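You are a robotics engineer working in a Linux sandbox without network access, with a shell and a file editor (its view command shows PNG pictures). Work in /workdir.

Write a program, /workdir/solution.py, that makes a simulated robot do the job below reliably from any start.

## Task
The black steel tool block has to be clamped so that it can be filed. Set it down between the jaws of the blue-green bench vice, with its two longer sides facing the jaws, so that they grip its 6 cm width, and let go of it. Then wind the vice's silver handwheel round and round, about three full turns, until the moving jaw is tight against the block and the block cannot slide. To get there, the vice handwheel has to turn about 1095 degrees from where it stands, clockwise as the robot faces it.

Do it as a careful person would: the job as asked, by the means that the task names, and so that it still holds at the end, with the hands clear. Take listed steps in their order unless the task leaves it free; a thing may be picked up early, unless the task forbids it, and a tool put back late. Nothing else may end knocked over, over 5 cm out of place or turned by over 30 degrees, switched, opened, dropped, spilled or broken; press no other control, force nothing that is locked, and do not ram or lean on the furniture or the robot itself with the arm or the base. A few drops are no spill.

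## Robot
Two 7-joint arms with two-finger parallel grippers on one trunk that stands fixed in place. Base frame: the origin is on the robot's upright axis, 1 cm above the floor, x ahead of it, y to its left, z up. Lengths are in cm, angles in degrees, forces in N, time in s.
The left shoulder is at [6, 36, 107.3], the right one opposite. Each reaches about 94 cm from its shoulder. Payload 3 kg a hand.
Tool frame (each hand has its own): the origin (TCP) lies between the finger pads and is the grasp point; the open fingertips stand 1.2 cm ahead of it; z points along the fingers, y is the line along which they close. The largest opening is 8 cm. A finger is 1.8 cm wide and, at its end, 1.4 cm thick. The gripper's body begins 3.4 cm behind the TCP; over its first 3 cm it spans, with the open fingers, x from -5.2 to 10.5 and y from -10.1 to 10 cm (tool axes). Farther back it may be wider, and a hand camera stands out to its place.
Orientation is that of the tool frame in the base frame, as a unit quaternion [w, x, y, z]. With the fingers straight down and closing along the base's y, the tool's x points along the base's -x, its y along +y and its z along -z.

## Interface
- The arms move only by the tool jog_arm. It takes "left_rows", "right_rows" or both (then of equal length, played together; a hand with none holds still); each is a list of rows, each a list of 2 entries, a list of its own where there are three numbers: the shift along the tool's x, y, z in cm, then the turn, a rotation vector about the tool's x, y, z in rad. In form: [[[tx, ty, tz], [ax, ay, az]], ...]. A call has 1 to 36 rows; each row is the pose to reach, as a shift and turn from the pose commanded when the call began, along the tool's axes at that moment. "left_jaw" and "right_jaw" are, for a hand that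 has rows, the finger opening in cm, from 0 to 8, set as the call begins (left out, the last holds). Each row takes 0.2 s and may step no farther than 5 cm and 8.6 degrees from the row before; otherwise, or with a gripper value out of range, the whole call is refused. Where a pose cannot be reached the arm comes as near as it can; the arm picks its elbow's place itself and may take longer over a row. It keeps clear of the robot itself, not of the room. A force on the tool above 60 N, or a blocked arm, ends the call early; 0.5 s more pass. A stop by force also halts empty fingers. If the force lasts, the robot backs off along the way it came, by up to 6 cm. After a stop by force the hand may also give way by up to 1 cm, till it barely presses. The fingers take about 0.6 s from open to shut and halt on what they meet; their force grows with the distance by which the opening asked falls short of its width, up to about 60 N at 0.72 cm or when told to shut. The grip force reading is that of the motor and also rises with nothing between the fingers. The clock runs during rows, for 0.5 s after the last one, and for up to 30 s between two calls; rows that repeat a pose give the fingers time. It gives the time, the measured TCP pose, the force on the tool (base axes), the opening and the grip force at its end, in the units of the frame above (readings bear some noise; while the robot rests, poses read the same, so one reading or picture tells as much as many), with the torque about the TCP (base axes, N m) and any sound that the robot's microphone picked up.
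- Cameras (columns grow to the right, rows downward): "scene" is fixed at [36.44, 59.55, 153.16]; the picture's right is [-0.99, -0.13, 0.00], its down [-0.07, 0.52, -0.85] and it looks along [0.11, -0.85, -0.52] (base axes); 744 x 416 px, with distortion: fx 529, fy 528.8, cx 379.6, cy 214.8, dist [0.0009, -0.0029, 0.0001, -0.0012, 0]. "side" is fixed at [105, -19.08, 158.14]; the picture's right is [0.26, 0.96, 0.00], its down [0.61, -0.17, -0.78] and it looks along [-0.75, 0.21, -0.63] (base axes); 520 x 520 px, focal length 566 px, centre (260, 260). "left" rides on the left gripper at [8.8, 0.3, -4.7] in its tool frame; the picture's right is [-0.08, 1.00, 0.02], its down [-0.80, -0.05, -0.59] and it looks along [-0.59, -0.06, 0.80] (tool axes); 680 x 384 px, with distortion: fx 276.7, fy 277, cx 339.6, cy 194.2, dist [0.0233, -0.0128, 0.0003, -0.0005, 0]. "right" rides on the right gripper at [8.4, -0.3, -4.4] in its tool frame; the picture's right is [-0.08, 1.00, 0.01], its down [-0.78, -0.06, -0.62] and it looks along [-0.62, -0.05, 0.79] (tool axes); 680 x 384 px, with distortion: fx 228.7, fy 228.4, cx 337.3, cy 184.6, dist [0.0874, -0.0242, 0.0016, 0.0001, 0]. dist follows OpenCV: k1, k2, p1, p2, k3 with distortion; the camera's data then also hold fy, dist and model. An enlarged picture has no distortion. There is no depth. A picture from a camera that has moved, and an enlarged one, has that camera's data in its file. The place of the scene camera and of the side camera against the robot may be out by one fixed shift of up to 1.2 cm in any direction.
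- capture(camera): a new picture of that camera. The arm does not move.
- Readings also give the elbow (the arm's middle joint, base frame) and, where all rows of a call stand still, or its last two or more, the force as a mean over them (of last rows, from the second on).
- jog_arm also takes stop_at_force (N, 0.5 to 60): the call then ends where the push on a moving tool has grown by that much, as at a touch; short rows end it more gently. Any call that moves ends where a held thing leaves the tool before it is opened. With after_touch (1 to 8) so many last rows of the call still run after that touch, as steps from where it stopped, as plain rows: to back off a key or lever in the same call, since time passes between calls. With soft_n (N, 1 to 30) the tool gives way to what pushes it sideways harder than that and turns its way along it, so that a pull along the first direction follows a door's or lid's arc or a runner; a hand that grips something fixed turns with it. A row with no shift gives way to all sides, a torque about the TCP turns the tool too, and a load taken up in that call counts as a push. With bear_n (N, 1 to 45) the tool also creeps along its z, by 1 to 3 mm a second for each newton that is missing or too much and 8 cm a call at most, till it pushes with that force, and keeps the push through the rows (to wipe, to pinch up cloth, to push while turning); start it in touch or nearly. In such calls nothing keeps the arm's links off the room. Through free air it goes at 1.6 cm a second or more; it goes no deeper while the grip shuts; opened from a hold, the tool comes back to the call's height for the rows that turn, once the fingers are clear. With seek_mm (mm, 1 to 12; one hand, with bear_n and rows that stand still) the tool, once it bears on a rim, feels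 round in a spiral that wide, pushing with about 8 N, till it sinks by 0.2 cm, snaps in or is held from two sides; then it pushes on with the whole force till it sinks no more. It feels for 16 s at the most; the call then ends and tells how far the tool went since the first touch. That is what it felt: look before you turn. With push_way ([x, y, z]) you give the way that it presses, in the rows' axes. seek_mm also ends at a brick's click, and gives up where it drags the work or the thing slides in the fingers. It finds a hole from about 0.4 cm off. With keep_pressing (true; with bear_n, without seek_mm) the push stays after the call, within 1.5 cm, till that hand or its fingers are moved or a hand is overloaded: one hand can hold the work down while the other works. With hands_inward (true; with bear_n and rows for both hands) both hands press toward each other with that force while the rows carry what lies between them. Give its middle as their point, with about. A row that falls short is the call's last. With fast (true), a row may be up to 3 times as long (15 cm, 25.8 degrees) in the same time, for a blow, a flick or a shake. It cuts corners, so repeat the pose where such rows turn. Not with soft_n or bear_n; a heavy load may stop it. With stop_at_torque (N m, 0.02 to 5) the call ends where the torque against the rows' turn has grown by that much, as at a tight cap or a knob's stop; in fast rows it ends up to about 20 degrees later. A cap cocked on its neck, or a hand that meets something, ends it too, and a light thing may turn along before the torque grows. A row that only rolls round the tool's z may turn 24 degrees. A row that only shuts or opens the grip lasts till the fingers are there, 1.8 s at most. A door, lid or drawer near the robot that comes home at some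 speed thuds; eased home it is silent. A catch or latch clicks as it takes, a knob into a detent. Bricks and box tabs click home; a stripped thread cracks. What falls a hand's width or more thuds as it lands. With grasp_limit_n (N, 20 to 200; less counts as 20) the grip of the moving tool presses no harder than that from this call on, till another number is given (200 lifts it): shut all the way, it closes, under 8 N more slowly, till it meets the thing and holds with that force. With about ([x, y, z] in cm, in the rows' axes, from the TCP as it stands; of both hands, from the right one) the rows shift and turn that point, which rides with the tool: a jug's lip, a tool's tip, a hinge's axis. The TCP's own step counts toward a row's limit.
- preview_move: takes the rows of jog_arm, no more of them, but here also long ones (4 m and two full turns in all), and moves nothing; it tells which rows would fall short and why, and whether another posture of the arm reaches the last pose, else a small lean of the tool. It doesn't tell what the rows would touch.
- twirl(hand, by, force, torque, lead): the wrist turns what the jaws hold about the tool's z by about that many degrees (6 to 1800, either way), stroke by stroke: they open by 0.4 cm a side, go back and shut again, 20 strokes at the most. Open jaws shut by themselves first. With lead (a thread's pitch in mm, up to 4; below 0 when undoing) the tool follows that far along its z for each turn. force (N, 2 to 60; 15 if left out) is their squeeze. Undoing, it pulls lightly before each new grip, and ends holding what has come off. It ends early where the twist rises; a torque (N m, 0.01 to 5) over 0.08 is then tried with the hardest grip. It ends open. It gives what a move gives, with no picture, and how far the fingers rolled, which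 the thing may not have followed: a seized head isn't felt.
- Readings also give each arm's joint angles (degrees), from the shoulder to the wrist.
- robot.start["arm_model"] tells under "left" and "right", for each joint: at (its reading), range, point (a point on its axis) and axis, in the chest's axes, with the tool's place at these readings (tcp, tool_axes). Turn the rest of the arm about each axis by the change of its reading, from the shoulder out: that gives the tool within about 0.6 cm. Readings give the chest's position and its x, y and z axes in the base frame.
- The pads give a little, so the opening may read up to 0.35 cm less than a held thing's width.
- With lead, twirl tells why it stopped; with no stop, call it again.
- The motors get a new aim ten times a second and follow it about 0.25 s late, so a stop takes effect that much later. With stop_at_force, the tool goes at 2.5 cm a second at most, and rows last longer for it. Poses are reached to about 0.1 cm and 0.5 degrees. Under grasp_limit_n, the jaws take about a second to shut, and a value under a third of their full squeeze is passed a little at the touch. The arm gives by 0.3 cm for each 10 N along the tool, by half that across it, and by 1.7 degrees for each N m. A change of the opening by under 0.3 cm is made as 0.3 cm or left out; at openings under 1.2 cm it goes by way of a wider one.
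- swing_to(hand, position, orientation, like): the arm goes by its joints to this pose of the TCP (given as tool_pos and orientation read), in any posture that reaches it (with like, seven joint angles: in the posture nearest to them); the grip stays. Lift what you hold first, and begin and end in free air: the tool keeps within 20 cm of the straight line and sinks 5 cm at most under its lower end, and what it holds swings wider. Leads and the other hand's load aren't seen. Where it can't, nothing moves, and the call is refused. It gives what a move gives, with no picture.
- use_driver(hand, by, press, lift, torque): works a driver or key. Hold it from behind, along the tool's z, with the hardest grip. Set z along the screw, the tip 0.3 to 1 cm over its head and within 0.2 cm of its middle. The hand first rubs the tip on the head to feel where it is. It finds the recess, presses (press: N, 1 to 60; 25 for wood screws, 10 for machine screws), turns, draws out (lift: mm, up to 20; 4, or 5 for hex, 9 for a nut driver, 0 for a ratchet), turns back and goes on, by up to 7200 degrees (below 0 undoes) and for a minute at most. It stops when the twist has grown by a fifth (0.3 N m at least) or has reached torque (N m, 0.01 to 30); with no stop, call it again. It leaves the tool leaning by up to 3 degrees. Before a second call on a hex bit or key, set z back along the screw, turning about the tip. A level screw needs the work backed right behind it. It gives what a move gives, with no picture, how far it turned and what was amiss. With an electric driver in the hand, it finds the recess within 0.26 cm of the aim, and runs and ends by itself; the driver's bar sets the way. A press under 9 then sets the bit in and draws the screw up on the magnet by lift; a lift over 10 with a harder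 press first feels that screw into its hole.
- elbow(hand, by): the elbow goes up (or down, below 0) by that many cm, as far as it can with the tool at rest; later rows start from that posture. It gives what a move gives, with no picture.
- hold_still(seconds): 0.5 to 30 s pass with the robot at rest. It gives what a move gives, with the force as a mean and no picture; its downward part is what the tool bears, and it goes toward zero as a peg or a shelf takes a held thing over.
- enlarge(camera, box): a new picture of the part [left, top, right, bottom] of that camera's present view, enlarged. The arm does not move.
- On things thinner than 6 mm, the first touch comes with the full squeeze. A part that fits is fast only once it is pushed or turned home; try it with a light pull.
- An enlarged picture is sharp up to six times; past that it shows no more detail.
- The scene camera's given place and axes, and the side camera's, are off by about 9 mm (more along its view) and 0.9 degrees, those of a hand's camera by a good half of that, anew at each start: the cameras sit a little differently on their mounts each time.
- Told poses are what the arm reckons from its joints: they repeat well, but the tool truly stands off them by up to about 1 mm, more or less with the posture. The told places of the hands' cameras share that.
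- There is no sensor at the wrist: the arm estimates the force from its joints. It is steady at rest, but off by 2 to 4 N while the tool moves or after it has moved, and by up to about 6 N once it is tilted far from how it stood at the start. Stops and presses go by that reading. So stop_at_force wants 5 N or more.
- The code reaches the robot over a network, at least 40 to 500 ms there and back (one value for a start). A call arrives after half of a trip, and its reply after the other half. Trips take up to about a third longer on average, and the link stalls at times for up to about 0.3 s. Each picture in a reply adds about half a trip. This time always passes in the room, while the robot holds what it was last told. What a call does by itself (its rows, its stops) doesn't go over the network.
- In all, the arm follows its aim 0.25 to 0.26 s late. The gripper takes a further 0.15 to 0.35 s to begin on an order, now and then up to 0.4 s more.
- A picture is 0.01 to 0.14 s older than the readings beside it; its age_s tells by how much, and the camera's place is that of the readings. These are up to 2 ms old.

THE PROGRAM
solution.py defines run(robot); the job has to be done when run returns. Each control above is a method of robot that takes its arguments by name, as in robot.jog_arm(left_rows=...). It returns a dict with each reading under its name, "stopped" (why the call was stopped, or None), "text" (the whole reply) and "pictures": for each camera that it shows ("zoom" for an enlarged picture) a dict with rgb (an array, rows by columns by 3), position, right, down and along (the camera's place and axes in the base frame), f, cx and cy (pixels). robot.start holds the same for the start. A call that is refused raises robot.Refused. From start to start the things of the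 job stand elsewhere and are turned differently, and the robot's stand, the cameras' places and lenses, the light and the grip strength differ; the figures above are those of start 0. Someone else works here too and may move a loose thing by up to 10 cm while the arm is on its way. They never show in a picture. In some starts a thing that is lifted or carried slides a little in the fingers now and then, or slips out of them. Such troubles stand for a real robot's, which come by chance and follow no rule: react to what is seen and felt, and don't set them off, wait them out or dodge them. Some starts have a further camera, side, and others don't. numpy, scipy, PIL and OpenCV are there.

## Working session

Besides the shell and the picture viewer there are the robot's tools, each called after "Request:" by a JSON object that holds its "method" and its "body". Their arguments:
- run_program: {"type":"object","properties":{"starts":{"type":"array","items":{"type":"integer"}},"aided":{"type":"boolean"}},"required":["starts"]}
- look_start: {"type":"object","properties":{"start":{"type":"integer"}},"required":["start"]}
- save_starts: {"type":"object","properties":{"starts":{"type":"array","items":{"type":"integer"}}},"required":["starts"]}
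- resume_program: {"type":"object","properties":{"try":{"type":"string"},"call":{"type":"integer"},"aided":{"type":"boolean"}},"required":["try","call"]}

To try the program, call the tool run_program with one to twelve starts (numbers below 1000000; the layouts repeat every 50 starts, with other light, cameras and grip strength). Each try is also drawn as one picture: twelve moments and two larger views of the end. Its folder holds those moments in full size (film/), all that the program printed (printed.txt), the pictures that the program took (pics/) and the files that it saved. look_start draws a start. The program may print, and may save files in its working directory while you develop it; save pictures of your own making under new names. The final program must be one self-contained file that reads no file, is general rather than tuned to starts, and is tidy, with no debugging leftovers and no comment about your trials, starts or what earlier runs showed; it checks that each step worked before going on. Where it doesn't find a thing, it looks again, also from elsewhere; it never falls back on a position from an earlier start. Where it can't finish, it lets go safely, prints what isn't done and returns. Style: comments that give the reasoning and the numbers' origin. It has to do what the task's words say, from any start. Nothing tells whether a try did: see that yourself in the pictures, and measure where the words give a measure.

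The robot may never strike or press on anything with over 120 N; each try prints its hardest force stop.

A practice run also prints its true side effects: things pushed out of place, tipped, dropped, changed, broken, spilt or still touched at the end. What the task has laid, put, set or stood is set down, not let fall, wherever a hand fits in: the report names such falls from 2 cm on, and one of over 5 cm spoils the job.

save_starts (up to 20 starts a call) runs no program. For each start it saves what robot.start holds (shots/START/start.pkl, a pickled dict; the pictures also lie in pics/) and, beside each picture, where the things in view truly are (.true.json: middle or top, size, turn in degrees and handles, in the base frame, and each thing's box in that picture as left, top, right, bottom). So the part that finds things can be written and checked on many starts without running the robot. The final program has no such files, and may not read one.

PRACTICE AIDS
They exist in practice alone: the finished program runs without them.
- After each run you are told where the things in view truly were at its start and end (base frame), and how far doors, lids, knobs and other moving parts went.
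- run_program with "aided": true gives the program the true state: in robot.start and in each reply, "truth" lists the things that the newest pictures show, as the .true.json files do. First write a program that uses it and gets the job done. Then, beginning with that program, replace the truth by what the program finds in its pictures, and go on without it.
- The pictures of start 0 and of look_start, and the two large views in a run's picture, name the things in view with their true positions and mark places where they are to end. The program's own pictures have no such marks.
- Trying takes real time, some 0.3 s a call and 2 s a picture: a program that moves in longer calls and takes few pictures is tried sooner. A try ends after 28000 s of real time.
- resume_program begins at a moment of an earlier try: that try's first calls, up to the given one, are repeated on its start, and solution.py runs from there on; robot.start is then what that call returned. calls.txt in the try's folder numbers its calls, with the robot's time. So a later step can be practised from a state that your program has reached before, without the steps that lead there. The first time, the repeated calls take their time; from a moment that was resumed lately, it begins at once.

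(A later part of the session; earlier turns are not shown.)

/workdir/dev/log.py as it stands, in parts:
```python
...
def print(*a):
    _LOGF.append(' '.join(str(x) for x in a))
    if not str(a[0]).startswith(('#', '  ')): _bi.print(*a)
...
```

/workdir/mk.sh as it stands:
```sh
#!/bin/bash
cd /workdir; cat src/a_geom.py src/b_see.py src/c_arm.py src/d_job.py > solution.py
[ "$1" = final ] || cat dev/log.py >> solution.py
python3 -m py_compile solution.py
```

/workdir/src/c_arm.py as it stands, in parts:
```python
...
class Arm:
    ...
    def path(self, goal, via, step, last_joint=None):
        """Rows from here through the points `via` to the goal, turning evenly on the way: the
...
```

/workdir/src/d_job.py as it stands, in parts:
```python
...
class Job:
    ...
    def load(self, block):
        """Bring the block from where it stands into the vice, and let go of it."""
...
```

```bash
cd /workdir && for s in 40 42 44 47 49; do echo "== $s"; ls runs/048_start$s/pics | grep png | tr '\n' ' '; echo; done
```

```text
== 40
000_left.png 000_right.png 000_scene.png 000_side.png 006_right.png 010_right.png 014_right.png 018_right.png 020_right.png 024_scene.png 025_right.png 026_left.png 027_side.png 031_right.png 033_right.png 036_right.png 044_right.png 057_left.png 060_left.png 064_left.png 188_left.png 191_left.png 195_left.png 
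== 42
000_left.png 000_right.png 000_scene.png 000_side.png 007_left.png 010_left.png 014_left.png 018_left.png 020_left.png 024_scene.png 025_right.png 026_left.png 027_side.png 031_left.png 033_left.png 036_left.png 044_left.png 055_left.png 059_left.png 062_left.png 186_left.png 189_left.png 192_left.png 
== 44
000_left.png 000_right.png 000_scene.png 000_side.png 006_left.png 010_left.png 014_left.png 017_left.png 020_left.png 023_scene.png 024_right.png 025_left.png 026_side.png 029_left.png 032_left.png 034_left.png 042_scene.png 043_right.png 044_left.png 045_side.png 048_left.png 051_left.png 053_left.png 061_left.png 072_left.png 075_left.png 079_left.png 202_left.png 205_left.png 209_left.png 
== 47
000_left.png 000_right.png 000_scene.png 000_side.png 006_left.png 010_left.png 014_left.png 017_left.png 020_left.png 022_left.png 030_scene.png 031_right.png 032_left.png 033_side.png 036_left.png 040_left.png 042_left.png 045_left.png 053_left.png 063_left.png 066_left.png 070_left.png 194_left.png 197_left.png 201_left.png 
== 49
000_left.png 000_right.png 000_scene.png 000_side.png 007_left.png 010_left.png 014_left.png 017_left.png 020_left.png 022_left.png 030_scene.png 031_right.png 032_left.png 033_side.png 036_left.png 039_left.png 042_scene.png 043_right.png 044_left.png 045_side.png 048_left.png 052_left.png 054_left.png 057_left.png 065_left.png 077_left.png 081_left.png 085_left.png 155_left.png 158_left.png 161_left.png 167_left.png 170_left.png 174_left.png 268_left.png 271_left.png 274_left.png 
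```

```bash
cd /workdir && cat > solution.py <<'EOF'
def run(robot):
    s = robot.start
    print([l for l in s["text"].split("\n") if not l.startswith(("right_", "chest"))], s["stopped"])
    out = robot.capture(camera="left")
    print([(t["name"], t.get("now")) for t in out.get("truth", []) if "vice" in t["name"]])
EOF
```

```text
(no output)
```

Request:
{"method": "resume_program", "body": {"try": "048_start49", "call": 88, "aided": true}}

```text
start 49: the program ran to its end; ended at 151 s after 1 calls; force stops 0; side effects: vice screw is still touched; picture: runs/050_start49/film.png
truly, at the start (base frame, cm): tool block middle [69.2, 11.8, 85.4], turned 47.0 degrees; vice jaws top [71.4, -1.9, 87.9], turned -84.0 degrees; vice handwheel middle [56.8, -3.4, 89.9], turned to -0.0 degrees (shut 0.0, open 360.0); vice jaw middle [65.9, -2.5, 89.6], slid to -0.0 (shut -1.4, open 2.4); wire wheel brush middle [84.2, 47.8, 97.9], turned to 0.0 degrees (shut 0.0, open 360.0); blast cabinet door middle [66.6, -49.2, 104.2], turned to 0.0 degrees (shut 0.0, open 110.0); oilstone middle [62.8, 29.6, 83.6], turned -45.0 degrees
truly, at the end (base frame, cm): tool block middle [71.3, -1.9, 90.8], turned 96.0 degrees; vice jaws top [71.4, -1.9, 87.9], turned -84.0 degrees; vice handwheel middle [56.8, -3.6, 89.3], turned to 139.7 degrees (shut 0.0, open 360.0); vice jaw middle [66.1, -2.4, 89.6], slid to 0.22 (shut -1.4, open 2.4); wire brush middle [79.9, 19.4, 84.5], turned -83.0 degrees; finishing bench right drawer middle [76.8, 17.0, 70.4], slid to 0.0 (shut 0.0, open 35.9); oilstone middle [62.8, 29.6, 83.6], turned -45.0 degrees; blast cabinet door middle [66.6, -49.2, 104.2], turned to 0.0 degrees (shut 0.0, open 110.0); rusty hub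 middle [95.7, 7.4, 85.1], turned -157.0 degrees
truly, parts that move: vice handwheel turns from 0 (shut) to 360 (open) degrees: -0 at the start, -0 to 139.8 on the way, 139.7 at the end; vice jaw slides from -14 (shut) to 24 (open) mm: -0 at the start, -0 to 2.2 on the way, 2.2 at the end; wire wheel brush turns from 0 (shut) to 360 (open) degrees: 0 at the start, 0 to 0 on the way, 0 at the end; blast cabinet door turns from 0 (shut) to 110 (open) degrees: 0 at the start, 0 to 0 on the way, 0 at the end; finishing bench right drawer slides from 0 (shut) to 359 (open) mm: 0 at the start, 0 to 0 on the way, 0 at the end; wire wheel motor switch turns from 0 (shut) to 90 (open) degrees: 0 at the start, 0 to 0 on the way, 0 at the end
['t: 150.9', 'left_tool_pos: [53.87, -5.92, 87.34]', 'left_orientation: [0.38, -0.045, 0.924, 0.021]', 'left_force: [-1.0, 3.0, -1.8]', 'left_moment: [-0.06, -0.36, 0.18]', 'left_gripper_width: 1.92', 'left_gripper_force: 21.3', 'left_joint angles: [80.4, 33.1, -39.3, 118.9, -65.4, 17.6, 117.0]', 'left_elbow: [14.9, 14.6, 130.29]', "left joints allow a turn about the tool's z of: [330.0, -100.0]", "stopped in row 8 (left hand): the force on the tool changed by as much as was asked; the commanded pose now lies on the row's line, as far along as the tool got"] stopped in row 8 (left hand): the force on the tool changed by as much as was asked; the commanded pose now lies on the row's line, as far along as the tool got
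[('vice jaws', None), ('vice handwheel', 139.8), ('vice jaw', 0.22)]
```

Request:
{"method": "resume_program", "body": {"try": "048_start49", "call": 123, "aided": true}}

```text
start 49: the program ran to its end; ended at 200 s after 1 calls; force stops 0; side effects: vice screw is still touched; picture: runs/051_start49/film.png
truly, at the start (base frame, cm): tool block middle [69.2, 11.8, 85.4], turned 47.0 degrees; vice jaws top [71.4, -1.9, 87.9], turned -84.0 degrees; vice handwheel middle [56.8, -3.4, 89.9], turned to -0.0 degrees (shut 0.0, open 360.0); vice jaw middle [65.9, -2.5, 89.6], slid to -0.0 (shut -1.4, open 2.4); wire wheel brush middle [84.2, 47.8, 97.9], turned to 0.0 degrees (shut 0.0, open 360.0); blast cabinet door middle [66.6, -49.2, 104.2], turned to 0.0 degrees (shut 0.0, open 110.0); oilstone middle [62.8, 29.6, 83.6], turned -45.0 degrees
truly, at the end (base frame, cm): tool block middle [71.3, -1.9, 90.8], turned 96.0 degrees; vice jaws top [71.4, -1.9, 87.9], turned -84.0 degrees; vice handwheel middle [56.9, -3.7, 89.5], turned to 464.9 degrees (shut 0.0, open 360.0); vice jaw middle [66.6, -2.4, 89.6], slid to 0.75 (shut -1.4, open 2.4); wire brush middle [79.9, 19.4, 84.5], turned -83.0 degrees; oilstone middle [62.8, 29.6, 83.6], turned -45.0 degrees; finishing bench right drawer middle [76.8, 17.0, 70.4], slid to 0.0 (shut 0.0, open 35.9); blast cabinet door middle [66.6, -49.2, 104.2], turned to 0.0 degrees (shut 0.0, open 110.0); rusty hub middle [95.7, 7.4, 85.1], turned -157.0 degrees
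truly, parts that move: vice handwheel turns from 0 (shut) to 360 (open) degrees: -0 at the start, -0 to 464.9 on the way, 464.9 at the end; vice jaw slides from -14 (shut) to 24 (open) mm: -0 at the start, -0 to 7.5 on the way, 7.5 at the end; wire wheel brush turns from 0 (shut) to 360 (open) degrees: 0 at the start, 0 to 0 on the way, 0 at the end; blast cabinet door turns from 0 (shut) to 110 (open) degrees: 0 at the start, 0 to 0 on the way, 0 at the end; finishing bench right drawer slides from 0 (shut) to 359 (open) mm: 0 at the start, 0 to 0 on the way, 0 at the end
['t: 199.4', 'left_tool_pos: [54.01, -7.01, 90.36]', 'left_orientation: [0.382, -0.048, 0.923, 0.017]', 'left_force: [-0.8, 3.8, -2.2]', 'left_mean force: [-0.21, 0.71, -2.89]', 'left_moment: [-0.11, -0.28, -0.03]', 'left_gripper_width: 1.86', 'left_gripper_force: 19.4', 'left_joint angles: [99.2, 40.6, -57.7, 122.5, -31.5, 10.0, 92.5]', 'left_elbow: [9.12, 11.31, 128.4]', "left joints allow a turn about the tool's z of: [320.0, -100.0]"] None
[('vice jaws', None), ('vice handwheel', 464.9), ('vice jaw', 0.75)]
```

Request:
{"method": "resume_program", "body": {"try": "048_start49", "call": 124, "aided": true}}

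```text
start 49: the program ran to its end; ended at 202 s after 1 calls; force stops 0; side effects: vice screw is still touched; picture: runs/052_start49/film.png
truly, at the start (base frame, cm): tool block middle [69.2, 11.8, 85.4], turned 47.0 degrees; vice jaws top [71.4, -1.9, 87.9], turned -84.0 degrees; vice handwheel middle [56.8, -3.4, 89.9], turned to -0.0 degrees (shut 0.0, open 360.0); vice jaw middle [65.9, -2.5, 89.6], slid to -0.0 (shut -1.4, open 2.4); wire wheel brush middle [84.2, 47.8, 97.9], turned to 0.0 degrees (shut 0.0, open 360.0); blast cabinet door middle [66.6, -49.2, 104.2], turned to 0.0 degrees (shut 0.0, open 110.0); oilstone middle [62.8, 29.6, 83.6], turned -45.0 degrees
truly, at the end (base frame, cm): tool block middle [71.4, -1.9, 90.8], turned 96.0 degrees; vice jaws top [71.4, -1.9, 87.9], turned -84.0 degrees; vice handwheel middle [56.8, -3.6, 89.3], turned to 505.9 degrees (shut 0.0, open 360.0); vice jaw middle [66.7, -2.4, 89.6], slid to 0.81 (shut -1.4, open 2.4); wire brush middle [79.9, 19.4, 84.5], turned -83.0 degrees; oilstone middle [62.8, 29.6, 83.6], turned -45.0 degrees; finishing bench right drawer middle [76.8, 17.0, 70.4], slid to 0.0 (shut 0.0, open 35.9); blast cabinet door middle [66.6, -49.2, 104.2], turned to 0.0 degrees (shut 0.0, open 110.0); rusty hub middle [95.7, 7.4, 85.1], turned -157.0 degrees
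truly, parts that move: vice handwheel turns from 0 (shut) to 360 (open) degrees: -0 at the start, -0 to 505.9 on the way, 505.9 at the end; vice jaw slides from -14 (shut) to 24 (open) mm: -0 at the start, -0 to 8.1 on the way, 8.1 at the end; wire wheel brush turns from 0 (shut) to 360 (open) degrees: 0 at the start, 0 to 0 on the way, 0 at the end; blast cabinet door turns from 0 (shut) to 110 (open) degrees: 0 at the start, 0 to 0 on the way, 0 at the end; finishing bench right drawer slides from 0 (shut) to 359 (open) mm: 0 at the start, 0 to 0 on the way, 0 at the end
['t: 201.4', 'left_tool_pos: [53.85, -5.84, 89.24]', 'left_orientation: [0.386, -0.053, 0.921, 0.026]', 'left_force: [0.9, -0.8, -1.4]', 'left_moment: [0.03, -0.02, 0.16]', 'left_gripper_width: 0.1', 'left_gripper_force: 0.0', 'left_joint angles: [100.1, 42.6, -58.7, 123.8, -31.2, 9.0, 93.7]', 'left_elbow: [8.6, 10.6, 127.69]', "left joints allow a turn about the tool's z of: [330.0, -100.0]", "stopped in row 7 (left hand): the force on the tool changed by as much as was asked; the commanded pose now lies on the row's line, as far along as the tool got"] stopped in row 7 (left hand): the force on the tool changed by as much as was asked; the commanded pose now lies on the row's line, as far along as the tool got
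[('vice jaws', None), ('vice handwheel', 505.9), ('vice jaw', 0.81)]
```

```bash
cd /workdir && ./mk.sh final && md5sum solution.py && ls runs | tail -4
```

```text
f9fc75bfebb69d84bb56d45e82a0413a  solution.py
049_start49
050_start49
051_start49
052_start49
```

```bash
cd /workdir && grep -E "^#.* sweep " runs/049_start49/log.txt | sed -E 's/ p\[[^]]*\] F\[[^]]*\]//' | cut -c1-150
python3 - <<'EOF'
import pickle,glob,re
s=pickle.load(open(sorted(glob.glob('shots/*/start.pkl'))[0],'rb'))
print(s['arm_model']['left']['range'])
rows=[]
for f in sorted(glob.glob('runs/0*/log.txt')):
    n=int(f.split('/')[1][:3])
    if n<28: continue
    L=[l for l in open(f) if l.startswith('#') and ' sweep ' in l]
    if not L: continue
    q=[eval(re.search(r' q(\[[^]]*\])',l).group(1)) for l in L]
    stops=[i for i,l in enumerate(L) if 'stopped' in l]
    F=max(max(abs(x) for x in eval(re.search(r'Fv(\[[^]]*\])',l).group(1))) for l in L)
    rows.append((min(a[5] for a in q),f.split('/')[1],len(L),stops,F,max(abs(a[2]) for a in q)))
print(len(rows),'logs; with stops:',[r for r in rows if r[3]])
for r in sorted(rows)[:16]: print(r)
EOF
```

```text
#64 t122.1 sweep l n6 w1.92/19.4 q[46, 19, -1, 120, -77, 34, 115] |loc[-18.39, -1.5, 3.5] d[0.01, 0.47, 0.12] a0.7 Fv[-3.0, 12.0, 3.0]
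#68 t129.1 sweep l n12 w1.89/18.0 q[71, 29, -28, 117, -70, 24, 117] |loc[-18.29, -3.46, -0.78] d[0.11, -0.31, 0.48] a0.1 Fv[2.0, -7.0, 7.0]
#72 t135.4 sweep l n9 w1.9/21.1 q[85, 36, -45, 120, -64, 14, 118] |loc[-18.41, -1.78, -3.0] d[-0.01, -0.48, 0.47] a0.3 Fv[4.0, -10.0, 10.0]
#76 t142.1 sweep l n11 w1.92/20.0 q[100, 45, -61, 128, -41, 1, 103] |loc[-18.46, 1.45, -3.1] d[-0.06, -0.51, 0.07] a0.3 Fv[2.0, -11.0, -3.0]
#80 t149.1 sweep l n12 w1.89/18.2 q[105, 39, -67, 133, -35, 3, 93] |loc[-18.41, 3.52, 1.45] d[-0.01, 0.36, -0.32] a0.7 Fv[-3.0, 8.0, -11.0]
#84 t155.3 sweep l n8 w1.9/19.9 q[105, 35, -66, 131, -35, 8, 90] |loc[-18.37, 1.93, 3.49] d[0.02, 0.63, -0.47] a1.0 Fv[-3.0, 13.0, -12.0]
#88 t162.0 sweep l n11 w1.92/20.3 q[102, 36, -62, 126, -32, 12, 88] |loc[-18.34, -1.29, 3.63] d[0.06, 0.67, -0.04] a1.2 Fv[-4.0, 14.0, -0.0]
#92 t168.8 sweep l n12 w1.9/18.9 q[99, 44, -58, 122, -29, 8, 92] |loc[-18.32, -3.49, -0.82] d[0.08, -0.33, 0.44] a0.4 Fv[2.0, -9.0, 6.0]
#96 t174.9 sweep l n9 w1.9/20.1 q[100, 47, -58, 124, -29, 4, 94] |loc[-18.39, -1.85, -3.17] d[0.01, -0.55, 0.31] a0.5 Fv[4.0, -14.0, 2.0]
#100 t181.4 sweep l n10 w1.92/19.0 q[102, 47, -62, 130, -29, 0, 93] |loc[-18.4, 1.55, -3.26] d[-0.0, -0.42, -0.1] a0.6 Fv[5.0, -12.0, -3.0]
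#104 t188.4 sweep l n12 w1.89/18.1 q[105, 39, -67, 133, -34, 3, 91] |loc[-18.4, 3.52, 1.46] d[-0.0, 0.36, -0.31] a0.8 Fv[-5.0, 7.0, -12.0]
#108 t194.3 sweep l n8 w1.89/19.9 q[106, 36, -67, 131, -33, 8, 88] |loc[-18.37, 1.92, 3.46] d[0.03, 0.61, -0.5] a1.3 Fv[-2.0, 9.0, -14.0]
#112 t200.9 sweep l n11 w1.92/20.6 q[103, 37, -62, 126, -30, 12, 87] |loc[-18.31, -1.3, 3.56] d[0.09, 0.66, -0.12] a1.3 Fv[-6.0, 15.0, -2.0]
#116 t207.7 sweep l n12 w1.9/18.4 q[99, 44, -58, 122, -27, 8, 90] |loc[-18.35, -3.48, -0.89] d[0.05, -0.32, 0.37] a0.1 Fv[1.0, -6.0, 8.0]
#120 t213.8 sweep l n8 w1.9/19.7 q[100, 47, -58, 124, -27, 4, 92] |loc[-18.36, -1.88, -3.16] d[0.04, -0.58, 0.31] a0.4 Fv[8.0, -14.0, 3.0]
#124 t220.2 sweep l n10 w1.92/18.9 q[101, 47, -61, 129, -30, 0, 94] |loc[-18.41, 1.44, -3.27] d[-0.01, -0.53, -0.11] a0.3 Fv[6.0, -13.0, -3.0]
#128 t227.1 sweep l n12 w1.89/18.2 q[105, 39, -67, 133, -32, 3, 89] |loc[-18.39, 3.52, 1.46] d[0.01, 0.36, -0.31] a0.7 Fv[-3.0, 6.0, -12.0]
#132 t233.3 sweep l n8 w1.9/19.9 q[106, 36, -67, 131, -31, 8, 87] |loc[-18.34, 1.92, 3.48] d[0.05, 0.61, -0.48] a1.2 Fv[-4.0, 11.0, -12.0]
#136 t238.6 sweep l n5 w1.89/19.2 q[105, 36, -65, 129, -33, 8, 89] |loc[-18.31, 0.73, 3.3] d[0.09, 0.39, -0.32] a0.6 Fv[-1.0, 7.0, -9.0]
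[[-164.0, 164.0], [-99.0, 99.0], [-164.0, 164.0], [6.0, 174.0], [-164.0, 164.0], [-33.0, 179.0], [-209.0, 119.0]]
47 logs; with stops: [(33, '030_start75', 19, [5, 11], 24.0, 8), (32, '032_start125', 19, [16], 13.0, 13)]
(-7, '028_start102', 19, [], 13.0, 26)
(-6, '034_start52', 18, [], 13.0, 23)
(-6, '035_start152', 18, [], 12.0, 23)
(-6, '039_start202', 18, [], 12.0, 22)
(-6, '040_start202', 19, [], 13.0, 22)
(-6, '041_start252', 18, [], 9.0, 23)
(-6, '046_start902', 19, [], 10.0, 21)
(-5, '030_start71', 18, [], 9.0, 70)
(-5, '030_start76', 19, [], 17.0, 63)
(0, '049_start49', 19, [], 15.0, 67)
(2, '030_start67', 18, [], 14.0, 63)
(2, '035_start84', 18, [], 8.0, 61)
(2, '046_start517', 18, [], 14.0, 62)
(5, '030_start69', 18, [], 17.0, 48)
(5, '030_start74', 19, [], 23.0, 60)
(5, '030_start80', 18, [], 14.0, 56)
```

```bash
cd /workdir && md5sum solution.py && python3 - <<'EOF'
from PIL import Image, ImageDraw
items=[(40,'000_side'),(40,'027_side'),(42,'000_side'),(42,'027_side'),
       (44,'017_left'),(44,'025_left'),(49,'036_left'),(49,'044_left'),
       (44,'044_left'),(47,'032_left'),(49,'032_left'),(49,'274_left')]
sheet=Image.new('RGB',(440*4,300*3))
for i,(s,n) in enumerate(items):
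    im=Image.open(f'runs/048_start{s}/pics/{n}.png').convert('RGB'); im.thumbnail((440,300))
    ImageDraw.Draw(im).text((4,4),f'{s} {n}',fill=(255,255,0))
    sheet.paste(im,(440*(i%4),300*(i//4)))
sheet.save('/tmp/setbacks048.png')
EOF
```

```text
f9fc75bfebb69d84bb56d45e82a0413a  solution.py
```

View /tmp/setbacks048.png

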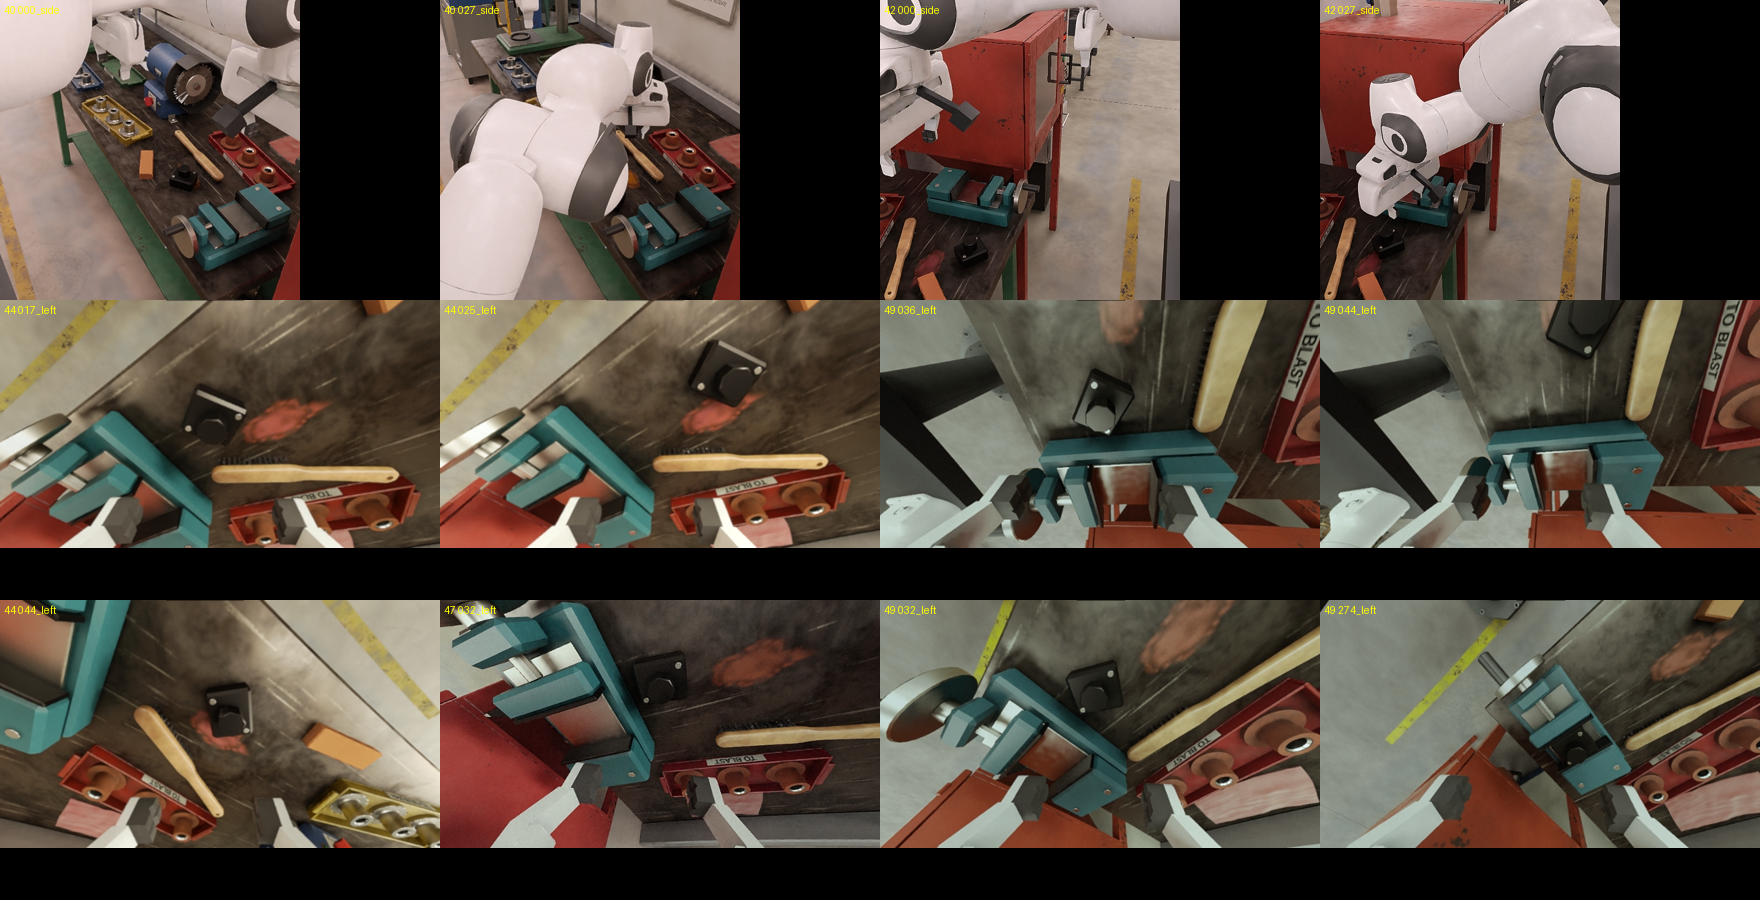

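Request:
{"method": "run_program", "body": {"starts": [649,744]}}

```text
start 649: the program ran to its end; ended at 291 s after 186 calls; force stops 0; side effects: none; picture: runs/053_start649/film.png
truly, at the start (base frame, cm): tool block middle [69.2, 11.8, 85.4], turned 47.0 degrees; vice jaws top [71.4, -1.9, 87.9], turned -84.0 degrees; vice handwheel middle [56.8, -3.4, 89.9], turned to -0.0 degrees (shut 0.0, open 360.0); blast cabinet door middle [66.6, -49.2, 104.2], turned to 0.0 degrees (shut 0.0, open 110.0); vice jaw middle [65.9, -2.5, 89.6], slid to -0.0 (shut -1.4, open 2.4)
truly, at the end (base frame, cm): tool block middle [72.3, -1.9, 90.8], turned 96.0 degrees; vice jaws top [71.4, -1.9, 87.9], turned -84.0 degrees; vice handwheel middle [56.8, -3.5, 89.9], turned to 1101.6 degrees (shut 0.0, open 360.0); vice jaw middle [67.6, -2.3, 89.6], slid to 1.77 (shut -1.4, open 2.4); wire brush middle [79.9, 19.4, 84.5], turned -83.0 degrees; oilstone middle [62.8, 29.6, 83.6], turned -45.0 degrees; blast cabinet door middle [66.6, -49.2, 104.2], turned to 0.0 degrees (shut 0.0, open 110.0); rusty hub middle [95.7, 7.4, 85.1], turned -157.0 degrees; rusty hub middle [93.2, 16.7, 85.1], turned 78.0 degrees
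truly, parts that move: vice handwheel turns from 0 (shut) to 360 (open) degrees: -0 at the start, -1 to 1102.6 on the way, 1101.6 at the end; blast cabinet door turns from 0 (shut) to 110 (open) degrees: 0 at the start, 0 to 0 on the way, 0 at the end; vice jaw slides from -14 (shut) to 24 (open) mm: -0 at the start, -0 to 17.7 on the way, 17.7 at the end; finishing bench right drawer slides from 0 (shut) to 359 (open) mm: 0 at the start, 0 to 0 on the way, 0 at the end; wire wheel brush turns from 0 (shut) to 360 (open) degrees: 0 at the start, 0 to 0 on the way, 0 at the end
Looking again, since the block is not between the fingers.
Looking again, since the left arm did not get through (stopped in row 7 (left hand): the held thing left the tool; the commanded pose is now the measured one).
The block is clamped; the handwheel has turned 1101 degrees.

start 744: the program ran to its end; ended at 309 s after 185 calls; force stops 0; side effects: wire brush was pushed out of place; picture: runs/053_start744/film.png
truly, at the start (base frame, cm): tool block middle [61.2, 8.4, 82.6], turned 35.0 degrees; vice jaws top [66.1, -8.0, 85.0], turned -89.0 degrees; vice handwheel middle [52.0, -8.2, 87.0], turned to 0.0 degrees (shut 0.0, open 360.0); blast cabinet door middle [57.6, -53.0, 100.8], turned to 0.0 degrees (shut 0.0, open 110.0); vice jaw middle [60.7, -8.0, 86.6], slid to 0.0 (shut -1.4, open 2.3)
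truly, at the end (base frame, cm): tool block middle [67.0, -8.0, 87.8], turned 91.0 degrees; vice jaws top [66.1, -8.0, 85.0], turned -89.0 degrees; vice handwheel middle [52.0, -8.3, 86.9], turned to 1102.6 degrees (shut 0.0, open 360.0); vice jaw middle [62.4, -8.0, 86.6], slid to 1.71 (shut -1.4, open 2.3); wire brush middle [76.3, 14.2, 81.7], turned -71.0 degrees; rusty hub middle [86.5, 3.9, 82.3], turned 175.0 degrees; blast cabinet door middle [57.6, -53.0, 100.8], turned to 0.0 degrees (shut 0.0, open 110.0)
truly, parts that move: vice handwheel turns from 0 (shut) to 360 (open) degrees: 0 at the start, 0 to 1102.7 on the way, 1102.6 at the end; blast cabinet door turns from 0 (shut) to 110 (open) degrees: 0 at the start, 0 to 0 on the way, 0 at the end; vice jaw slides from -14 (shut) to 23 (open) mm: 0 at the start, 0 to 17.1 on the way, 17.1 at the end; wire wheel brush turns from 0 (shut) to 360 (open) degrees: 0 at the start, 0 to 0 on the way, 0 at the end
Looking again, since the block is not between the fingers.
Looking again, since the left arm did not get through (stopped in row 9 (left hand): the held thing left the tool; the commanded pose is now the measured one).
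The block is clamped; the handwheel has turned 1102 degrees.
```

```bash
cd /workdir && ls runs/053_start744/pics | grep png | tr '\n' ' '; echo; awk 'NR<=70{printf "%s:%s:%s ", $1,$2,substr($4,1,3)}' runs/053_start744/calls.txt | fold -w 200; python3 - <<'EOF'
from PIL import Image, ImageDraw
import glob,os
fs=sorted(glob.glob('runs/053_start744/pics/*_left.png'))[3:19]
sheet=Image.new('RGB',(440*4,250*4))
for i,f in enumerate(fs):
    im=Image.open(f).convert('RGB'); im.thumbnail((440,250))
    ImageDraw.Draw(im).text((4,4),os.path.basename(f),fill=(255,255,0))
    sheet.paste(im,(440*(i%4),250*(i//4)))
sheet.save('/tmp/s744.png')
EOF
```

```text
000_left.png 000_right.png 000_scene.png 000_side.png 007_left.png 010_left.png 014_left.png 018_left.png 020_left.png 023_left.png 029_scene.png 030_right.png 031_left.png 032_side.png 035_left.png 038_left.png 040_left.png 049_scene.png 050_right.png 051_left.png 052_side.png 056_left.png 058_left.png 061_left.png 069_left.png 079_left.png 083_left.png 086_left.png 208_left.png 212_left.png 215_left.png 
1:18.1:pre 2:20.3:jog 3:20.5:pre 4:24.0:jog 5:24.2:cap 6:25.1:pre 7:28.5:jog 8:28.7:cap 9:29.8:pre 10:32.5:jog 11:32.7:cap 12:33.8:pre 13:36.3:jog 14:36.5:cap 15:39.7:jog 16:39.9:cap 17:42.3:jog 18:42
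.5:cap 19:44.6:jog 20:46.2:jog 21:47.7:jog 22:49.0:jog 23:49.1:cap 24:49.5:cap 25:49.8:cap 26:50.1:cap 27:51.9:pre 28:53.4:jog 29:53.6:cap 30:57.1:jog 31:57.2:cap 32:59.7:jog 33:59.9:cap 34:62.1:jog 3
5:64.2:jog 36:64.3:pre 37:66.8:jog 38:68.3:jog 39:69.4:jog 40:69.6:cap 41:69.9:cap 42:70.2:cap 43:70.5:cap 44:72.1:pre 45:76.0:jog 46:76.1:cap 47:79.4:jog 48:79.6:cap 49:82.2:jog 50:82.5:cap 51:84.5:j
og 52:86.5:jog 53:86.8:pre 54:88.0:jog 55:88.2:pre 56:89.7:jog 57:89.9:cap 58:91.0:jog 59:93.1:jog 60:95.6:jog 61:96.7:jog 62:98.1:jog 63:99.1:pre 64:101.1:jog 65:101.3:cap 66:102.7:pre 67:106.2:jog 6
8:106.3:cap 69:107.5:pre 70:110.2:jog 
```

View /tmp/s744.png

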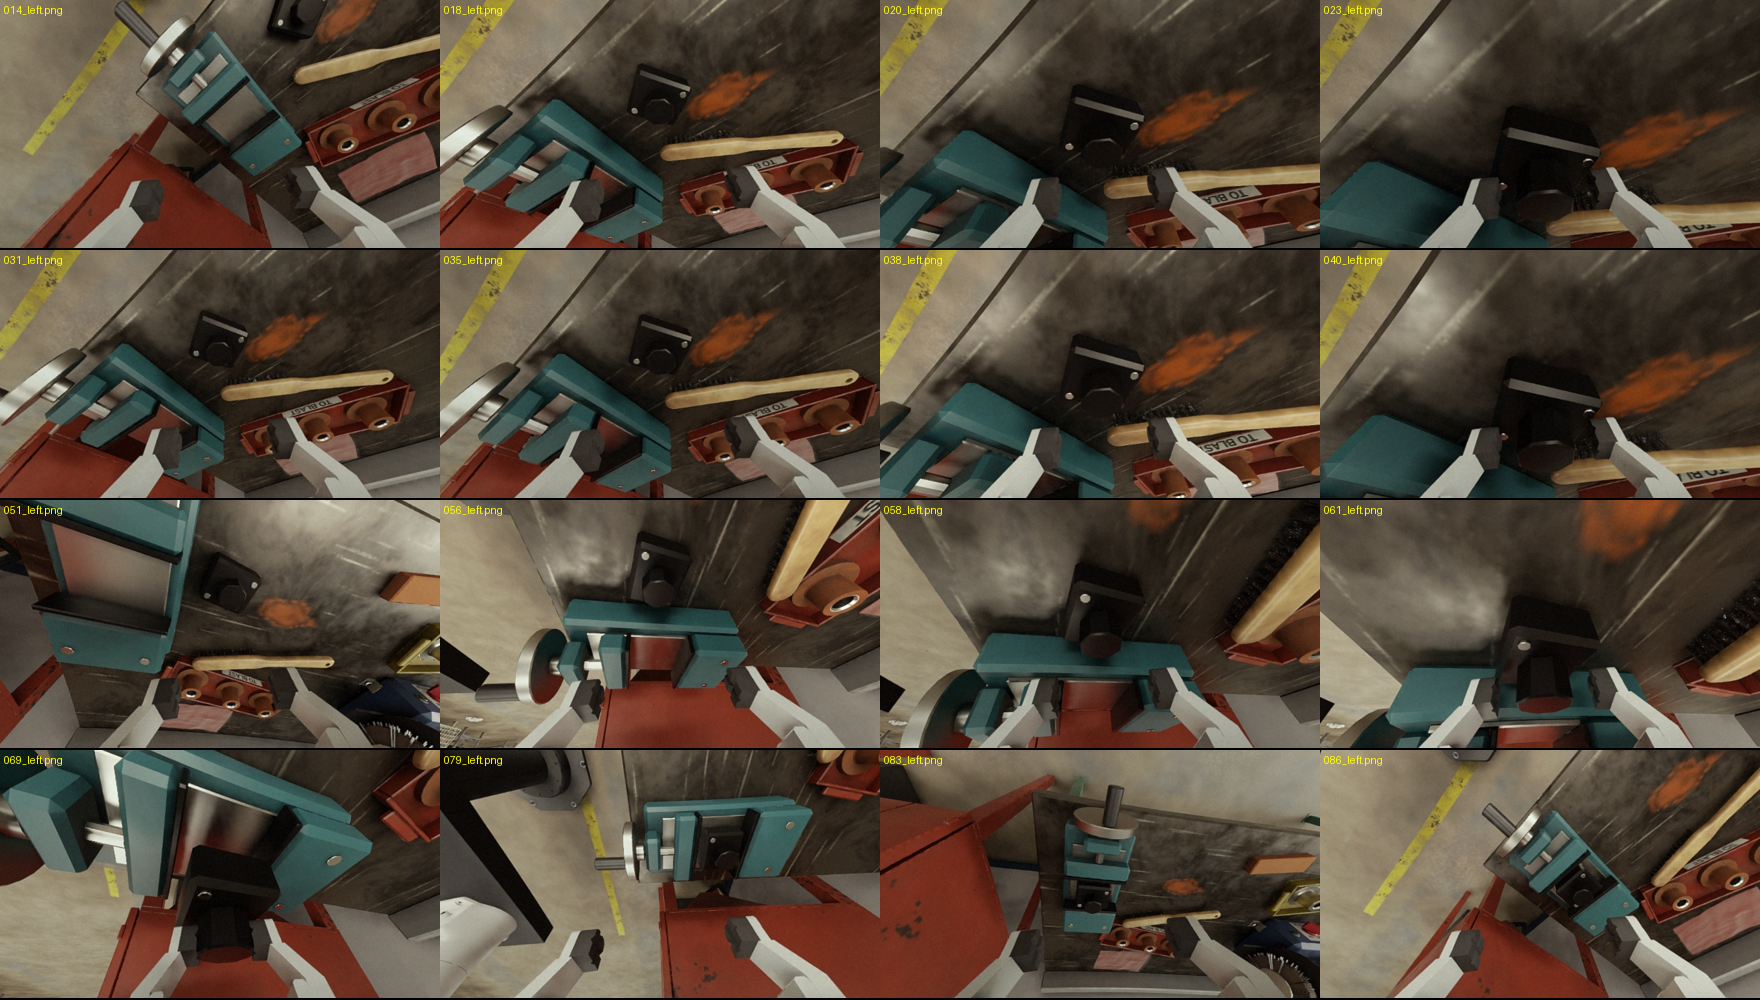

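```bash
cd /workdir && cat > solution.py <<'EOF'
def run(robot):
    s = robot.start
    print(s["left_tool_pos"], s["left_gripper_width"], s["left_force"], s["text"].split("\n")[-2:])
    robot.capture(camera="left")
EOF
```

```text
(no output)
```

Request:
{"method": "resume_program", "body": {"try": "053_start744", "call": 35}}

```text
start 744: the program ran to its end; ended at 65 s after 1 calls; force stops 0; side effects: tool block is still touched; picture: runs/054_start744/film.png
truly, at the start (base frame, cm): tool block middle [61.2, 8.4, 82.6], turned 35.0 degrees; vice jaws top [66.1, -8.0, 85.0], turned -89.0 degrees; vice handwheel middle [52.0, -8.2, 87.0], turned to 0.0 degrees (shut 0.0, open 360.0); blast cabinet door middle [57.6, -53.0, 100.8], turned to 0.0 degrees (shut 0.0, open 110.0); vice jaw middle [60.7, -8.0, 86.6], slid to 0.0 (shut -1.4, open 2.3)
truly, at the end (base frame, cm): tool block middle [61.5, 8.3, 91.9], turned 32.0 degrees; vice jaws top [66.1, -8.0, 85.0], turned -89.0 degrees; vice handwheel middle [52.0, -8.2, 87.0], turned to 0.0 degrees (shut 0.0, open 360.0); wire brush middle [74.8, 14.2, 81.7], turned -119.0 degrees; vice jaw middle [60.7, -8.0, 86.6], slid to 0.0 (shut -1.4, open 2.3); oilstone middle [57.6, 31.3, 80.8], turned -79.0 degrees; rusty hub middle [86.5, 3.9, 82.3], turned 175.0 degrees; rusty hub middle [88.5, 13.0, 82.3], turned 51.0 degrees; to blast tray middle [88.7, 13.0, 81.0], turned -101.0 degrees; rusty hub middle [90.3, 22.1, 82.3], turned 170.0 degrees; wire wheel brush middle [82.6, 38.8, 94.7], turned to 0.0 degrees (shut 0.0, open 360.0); burred hub middle [65.0, 45.0, 82.3], turned 136.0 degrees
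truly, parts that move: vice handwheel turns from 0 (shut) to 360 (open) degrees: 0 at the start, 0 to 0 on the way, 0 at the end; blast cabinet door turns from 0 (shut) to 110 (open) degrees: 0 at the start, 0 to 0 on the way, 0 at the end; vice jaw slides from -14 (shut) to 23 (open) mm: 0 at the start, 0 to 0 on the way, 0 at the end; wire wheel brush turns from 0 (shut) to 360 (open) degrees: 0 at the start, 0 to 0 on the way, 0 at the end; wire wheel motor switch turns from 0 (shut) to 90 (open) degrees: 0 at the start, 0 to 0 on the way, 0 at the end
[61.43, 8.2, 93.95] 3.09 [0.4, -2.2, -11.7] ['chest position: [0.04, 0.01, 107.3]', 'chest axes: [[1.0, 0.0, -0.0003], [0.0, 1.0, -0.0001], [0.0003, 0.0001, 1.0]]']
```

Request:
{"method": "resume_program", "body": {"try": "053_start744", "call": 37}}

```text
start 744: the program ran to its end; ended at 67 s after 1 calls; force stops 0; side effects: wire brush was pushed out of place; tool block was dropped, not set down; tool block was let fall 8 cm into its place; picture: runs/055_start744/film.png
truly, at the start (base frame, cm): tool block middle [61.2, 8.4, 82.6], turned 35.0 degrees; vice jaws top [66.1, -8.0, 85.0], turned -89.0 degrees; vice handwheel middle [52.0, -8.2, 87.0], turned to 0.0 degrees (shut 0.0, open 360.0); blast cabinet door middle [57.6, -53.0, 100.8], turned to 0.0 degrees (shut 0.0, open 110.0); vice jaw middle [60.7, -8.0, 86.6], slid to 0.0 (shut -1.4, open 2.3)
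truly, at the end (base frame, cm): tool block middle [65.3, 3.1, 82.6], turned 89.0 degrees; vice jaws top [66.1, -8.0, 85.0], turned -89.0 degrees; vice handwheel middle [52.0, -8.2, 87.0], turned to 0.0 degrees (shut 0.0, open 360.0); vice jaw middle [60.7, -8.0, 86.6], slid to 0.0 (shut -1.4, open 2.3); wire brush middle [76.7, 14.1, 81.7], turned -73.0 degrees; rusty hub middle [86.5, 3.9, 82.3], turned 175.0 degrees; rusty hub middle [88.5, 13.0, 82.3], turned 51.0 degrees; to blast tray middle [88.7, 13.0, 81.0], turned -101.0 degrees; oilstone middle [57.6, 31.3, 80.8], turned -79.0 degrees; rusty hub middle [90.3, 22.1, 82.3], turned 170.0 degrees; wire wheel brush middle [82.6, 38.8, 94.7], turned to 0.0 degrees (shut 0.0, open 360.0); shop rag middle [104.6, 8.6, 79.9], its own corners [[111.1, -1.0, 79.9], [111.6, 17.4, 79.9], [98.6, 17.9, 79.9], [98.2, -0.4, 79.9]], 100% lying open; burred hub middle [65.0, 45.0, 82.3], turned 136.0 degrees
truly, parts that move: vice handwheel turns from 0 (shut) to 360 (open) degrees: 0 at the start, 0 to 0 on the way, 0 at the end; blast cabinet door turns from 0 (shut) to 110 (open) degrees: 0 at the start, 0 to 0 on the way, 0 at the end; vice jaw slides from -14 (shut) to 23 (open) mm: 0 at the start, 0 to 0 on the way, 0 at the end; wire wheel brush turns from 0 (shut) to 360 (open) degrees: 0 at the start, 0 to 0 on the way, 0 at the end
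[65.87, 2.29, 93.91] 0.0 [-1.0, 0.3, -0.1] ['heard: thud', 'stopped in row 8 (left hand): the held thing left the tool; the commanded pose is now the measured one']
```

Request:
{"method": "save_starts", "body": {"starts": [540,541,542,543,544,545,546,547,548,549]}}

```text
shots/540: start.pkl, pics/000_scene.true.json, pics/000_right.true.json, pics/000_left.true.json, pics/000_side.true.json
shots/541: start.pkl, pics/000_scene.true.json, pics/000_right.true.json, pics/000_left.true.json, pics/000_side.true.json
shots/542: start.pkl, pics/000_scene.true.json, pics/000_right.true.json, pics/000_left.true.json, pics/000_side.true.json
shots/543: start.pkl, pics/000_scene.true.json, pics/000_right.true.json, pics/000_left.true.json, pics/000_side.true.json
shots/544: start.pkl, pics/000_scene.true.json, pics/000_right.true.json, pics/000_left.true.json, pics/000_side.true.json
shots/545: start.pkl, pics/000_scene.true.json, pics/000_right.true.json, pics/000_left.true.json, pics/000_side.true.json
shots/546: start.pkl, pics/000_scene.true.json, pics/000_right.true.json, pics/000_left.true.json, pics/000_side.true.json
shots/547: start.pkl, pics/000_scene.true.json, pics/000_right.true.json, pics/000_left.true.json, pics/000_side.true.json
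shots/548: start.pkl, pics/000_scene.true.json, pics/000_right.true.json, pics/000_left.true.json, pics/000_side.true.json
shots/549: start.pkl, pics/000_scene.true.json, pics/000_right.true.json, pics/000_left.true.json, pics/000_side.true.json
```

```bash
cd /workdir && ./mk.sh final && md5sum solution.py && cat dev/t_plan.py && python3 - <<'EOF'
import json,glob,collections
L=collections.defaultdict(dict)
for f in glob.glob('shots/*/pics/*.true.json')+glob.glob('shots/*/*.true.json'):
    n=int(f.split('/')[1])%50
    d=json.load(open(f))
    for t in (d if isinstance(d,list) else d.get('things',d)):
        L[n][t['name']]=t
print(len(L),'brush',sum('wire brush' in v for v in L.values()),'oilstone',sum('oilstone' in v for v in L.values()))
print([n for n in sorted(L) if 'wire brush' not in L[n]])
for k in ('wire brush','oilstone','tool block','vice jaws'):
    print(next(v[k] for n,v in sorted(L.items()) if n>=42 and k in v))
EOF
```

```text
f9fc75bfebb69d84bb56d45e82a0413a  solution.py
import sys,time;sys.path.insert(0,'.')
from tab import load
exec(''.join(open('src/'+f).read() for f in('a_geom.py','b_see.py','c_arm.py','d_job.py')))
class R: pass
for i in (map(int,sys.argv[1:]) if sys.argv[1:] else range(40)):
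    s,T=load(i);j=T['vice jaws'];b=T['tool block'];r=R();r.start=s
    job=Job(r);job.vice=v=Vice([*j['top'][:2],b['foot_top_z'][0],j['yaw']+90,j['size'][0]/10,0,0])
    blk=(np.r_[b['centre'][:2],b['foot_top_z'][0]],rot_z(b['yaw']));t=time.time()
    def pl(blk):
        try: a,f,p,fl=job.plan_carry(blk)
        except Setback: return 'FAIL'
        e=[a.linkage.ease(raised(boss_grasp(x,f,p,v.scale),h),v) for x,h in((blk,10),(job.seat(fl),4))]
        return f"{a.hand[0]} p{p} e{e[0][0]:.2f},{e[1][0]:.2f} j7 {e[0][1][6]:.0f},{e[1][1][6]:.0f} c{hand_clearance(boss_grasp(blk,f,p,v.scale),v):.1f}"
    w=job.plan_winding()
    print(i,pl(blk),'| moved',pl((blk[0]+[5,8,0],blk[1])),'|',[(a.hand[0],x,y) for a,x,y in w[:5]],round(time.time()-t))
50 brush 28 oilstone 43
[0, 4, 6, 10, 11, 12, 13, 14, 16, 18, 21, 22, 23, 25, 31, 32, 35, 38, 43, 45, 46, 48]
{'name': 'wire brush', 'centre': [75.5, 15.5, 81.5], 'size': [24.6, 2.8, 3.7], 'yaw': -65.0, 'tilt': 0, 'foot_top_z': [79.6, 83.3], 'handles': [[72.5, 21.9, 82.7]], 'box': [277, 151, 386, 194]}
{'name': 'oilstone', 'centre': [63.3, 21.8, 80.6], 'size': [11.1, 3.7, 2.0], 'yaw': -40.0, 'tilt': 0, 'foot_top_z': [79.6, 81.7], 'box': [336, 82, 394, 143]}
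{'name': 'tool block', 'centre': [61.2, 8.7, 82.4], 'size': [6.5, 5.6, 5.6], 'yaw': -128.0, 'tilt': 0, 'foot_top_z': [79.6, 85.2], 'box': [269, 72, 316, 124]}
{'name': 'vice jaws', 'top': [69.1, -8.5, 84.8], 'size': [9.3, 7.2], 'yaw': -87.0}
```

```bash
cd /workdir && cat > dev/layouts.py <<'EOF'
import json,glob,collections,pickle,numpy as np
L=collections.defaultdict(dict)
for f in glob.glob('shots/*/pics/*.true.json'):
    n=int(f.split('/')[1])%50
    d=json.load(open(f))
    for t in (d if isinstance(d,list) else d.get('things',d)): L[n][t['name']]=t
for n,(x,y,a) in {12:(83.4,11,-87),21:(73.5,29.4,-81),43:(71.8,-2,-136),45:(76.2,23,-81),46:(75.5,9.8,-132),48:(79.5,17.8,-126)}.items():
    L[n].setdefault('wire brush',{'centre':[x,y],'yaw':a})
for f in glob.glob('runs/*/rec.pkl'):
    n=int(f.split('start')[1].split('/')[0])%50
    if 'wire brush' in L[n] and 'oilstone' in L[n]: continue
    try:
        for r in pickle.load(open(f,'rb')):
            for x in r:
                if isinstance(x,dict):
                    for t in x.get('truth',[]):
                        if t['name'] in('wire brush','oilstone'): L[n].setdefault(t['name'],t)
    except Exception: pass
out={}
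for n,T in L.items():
    j=T['vice jaws'];s=j['size'][0]/10;a=np.radians(j['yaw']+90);R=np.array([[np.cos(a),-np.sin(a)],[np.sin(a),np.cos(a)]])
    out[n]={k:(*((np.array(T[k]['centre'][:2])-j['top'][:2])@R/s),T[k]['yaw']-j['yaw']-90) for k in('tool block','wire brush','oilstone') if k in T}
pickle.dump(out,open('dev/layouts.pkl','wb'))
print(sum('wire brush' in v for v in out.values()),sum('oilstone' in v for v in out.values()))
import cv2
K=4;W,H=44*K,50*K
sheet=np.full((H*5,W*10,3),255,np.uint8)
def rect(x,y,a,l,w):
    a=np.radians(a);R=np.array([[np.cos(a),-np.sin(a)],[np.sin(a),np.cos(a)]])
    return np.array([[l,w],[l,-w],[-l,-w],[-l,w]])/2@R.T+[x,y]
for n,T in out.items():
    im=sheet[H*(n//10):H*(n//10+1),W*(n%10):W*(n%10+1)]
    P=lambda p:np.int32((np.array(p)+[20,8])*K)
    cv2.fillConvexPoly(im,P(rect(0,0,0,25,13)),(150,150,0));cv2.fillConvexPoly(im,P(rect(0,0,0,7.8,13)),(210,210,150))
    for k,d,c in(('wire brush',(26.5,3),(60,160,220)),('oilstone',(12,4),(30,80,230)),('tool block',(7,6),(0,0,0))):
        if k in T: cv2.fillConvexPoly(im,P(rect(*T[k],*d)),c)
    b=T['tool block'];g=(0,min(b[1],11))
    cv2.polylines(im,[P(rect(*g,90,7,6))],True,(255,0,255));cv2.polylines(im,[P([b[:2],g,(0,0)])],False,(255,0,255))
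    cv2.putText(im,str(n),(2,14),0,0.5,(0,0,0));im[-1]=im[:,-1]=128
cv2.imwrite('/tmp/routes.png',sheet)
EOF
OMP_NUM_THREADS=1 python3 dev/layouts.py
```

```text
41 45
```

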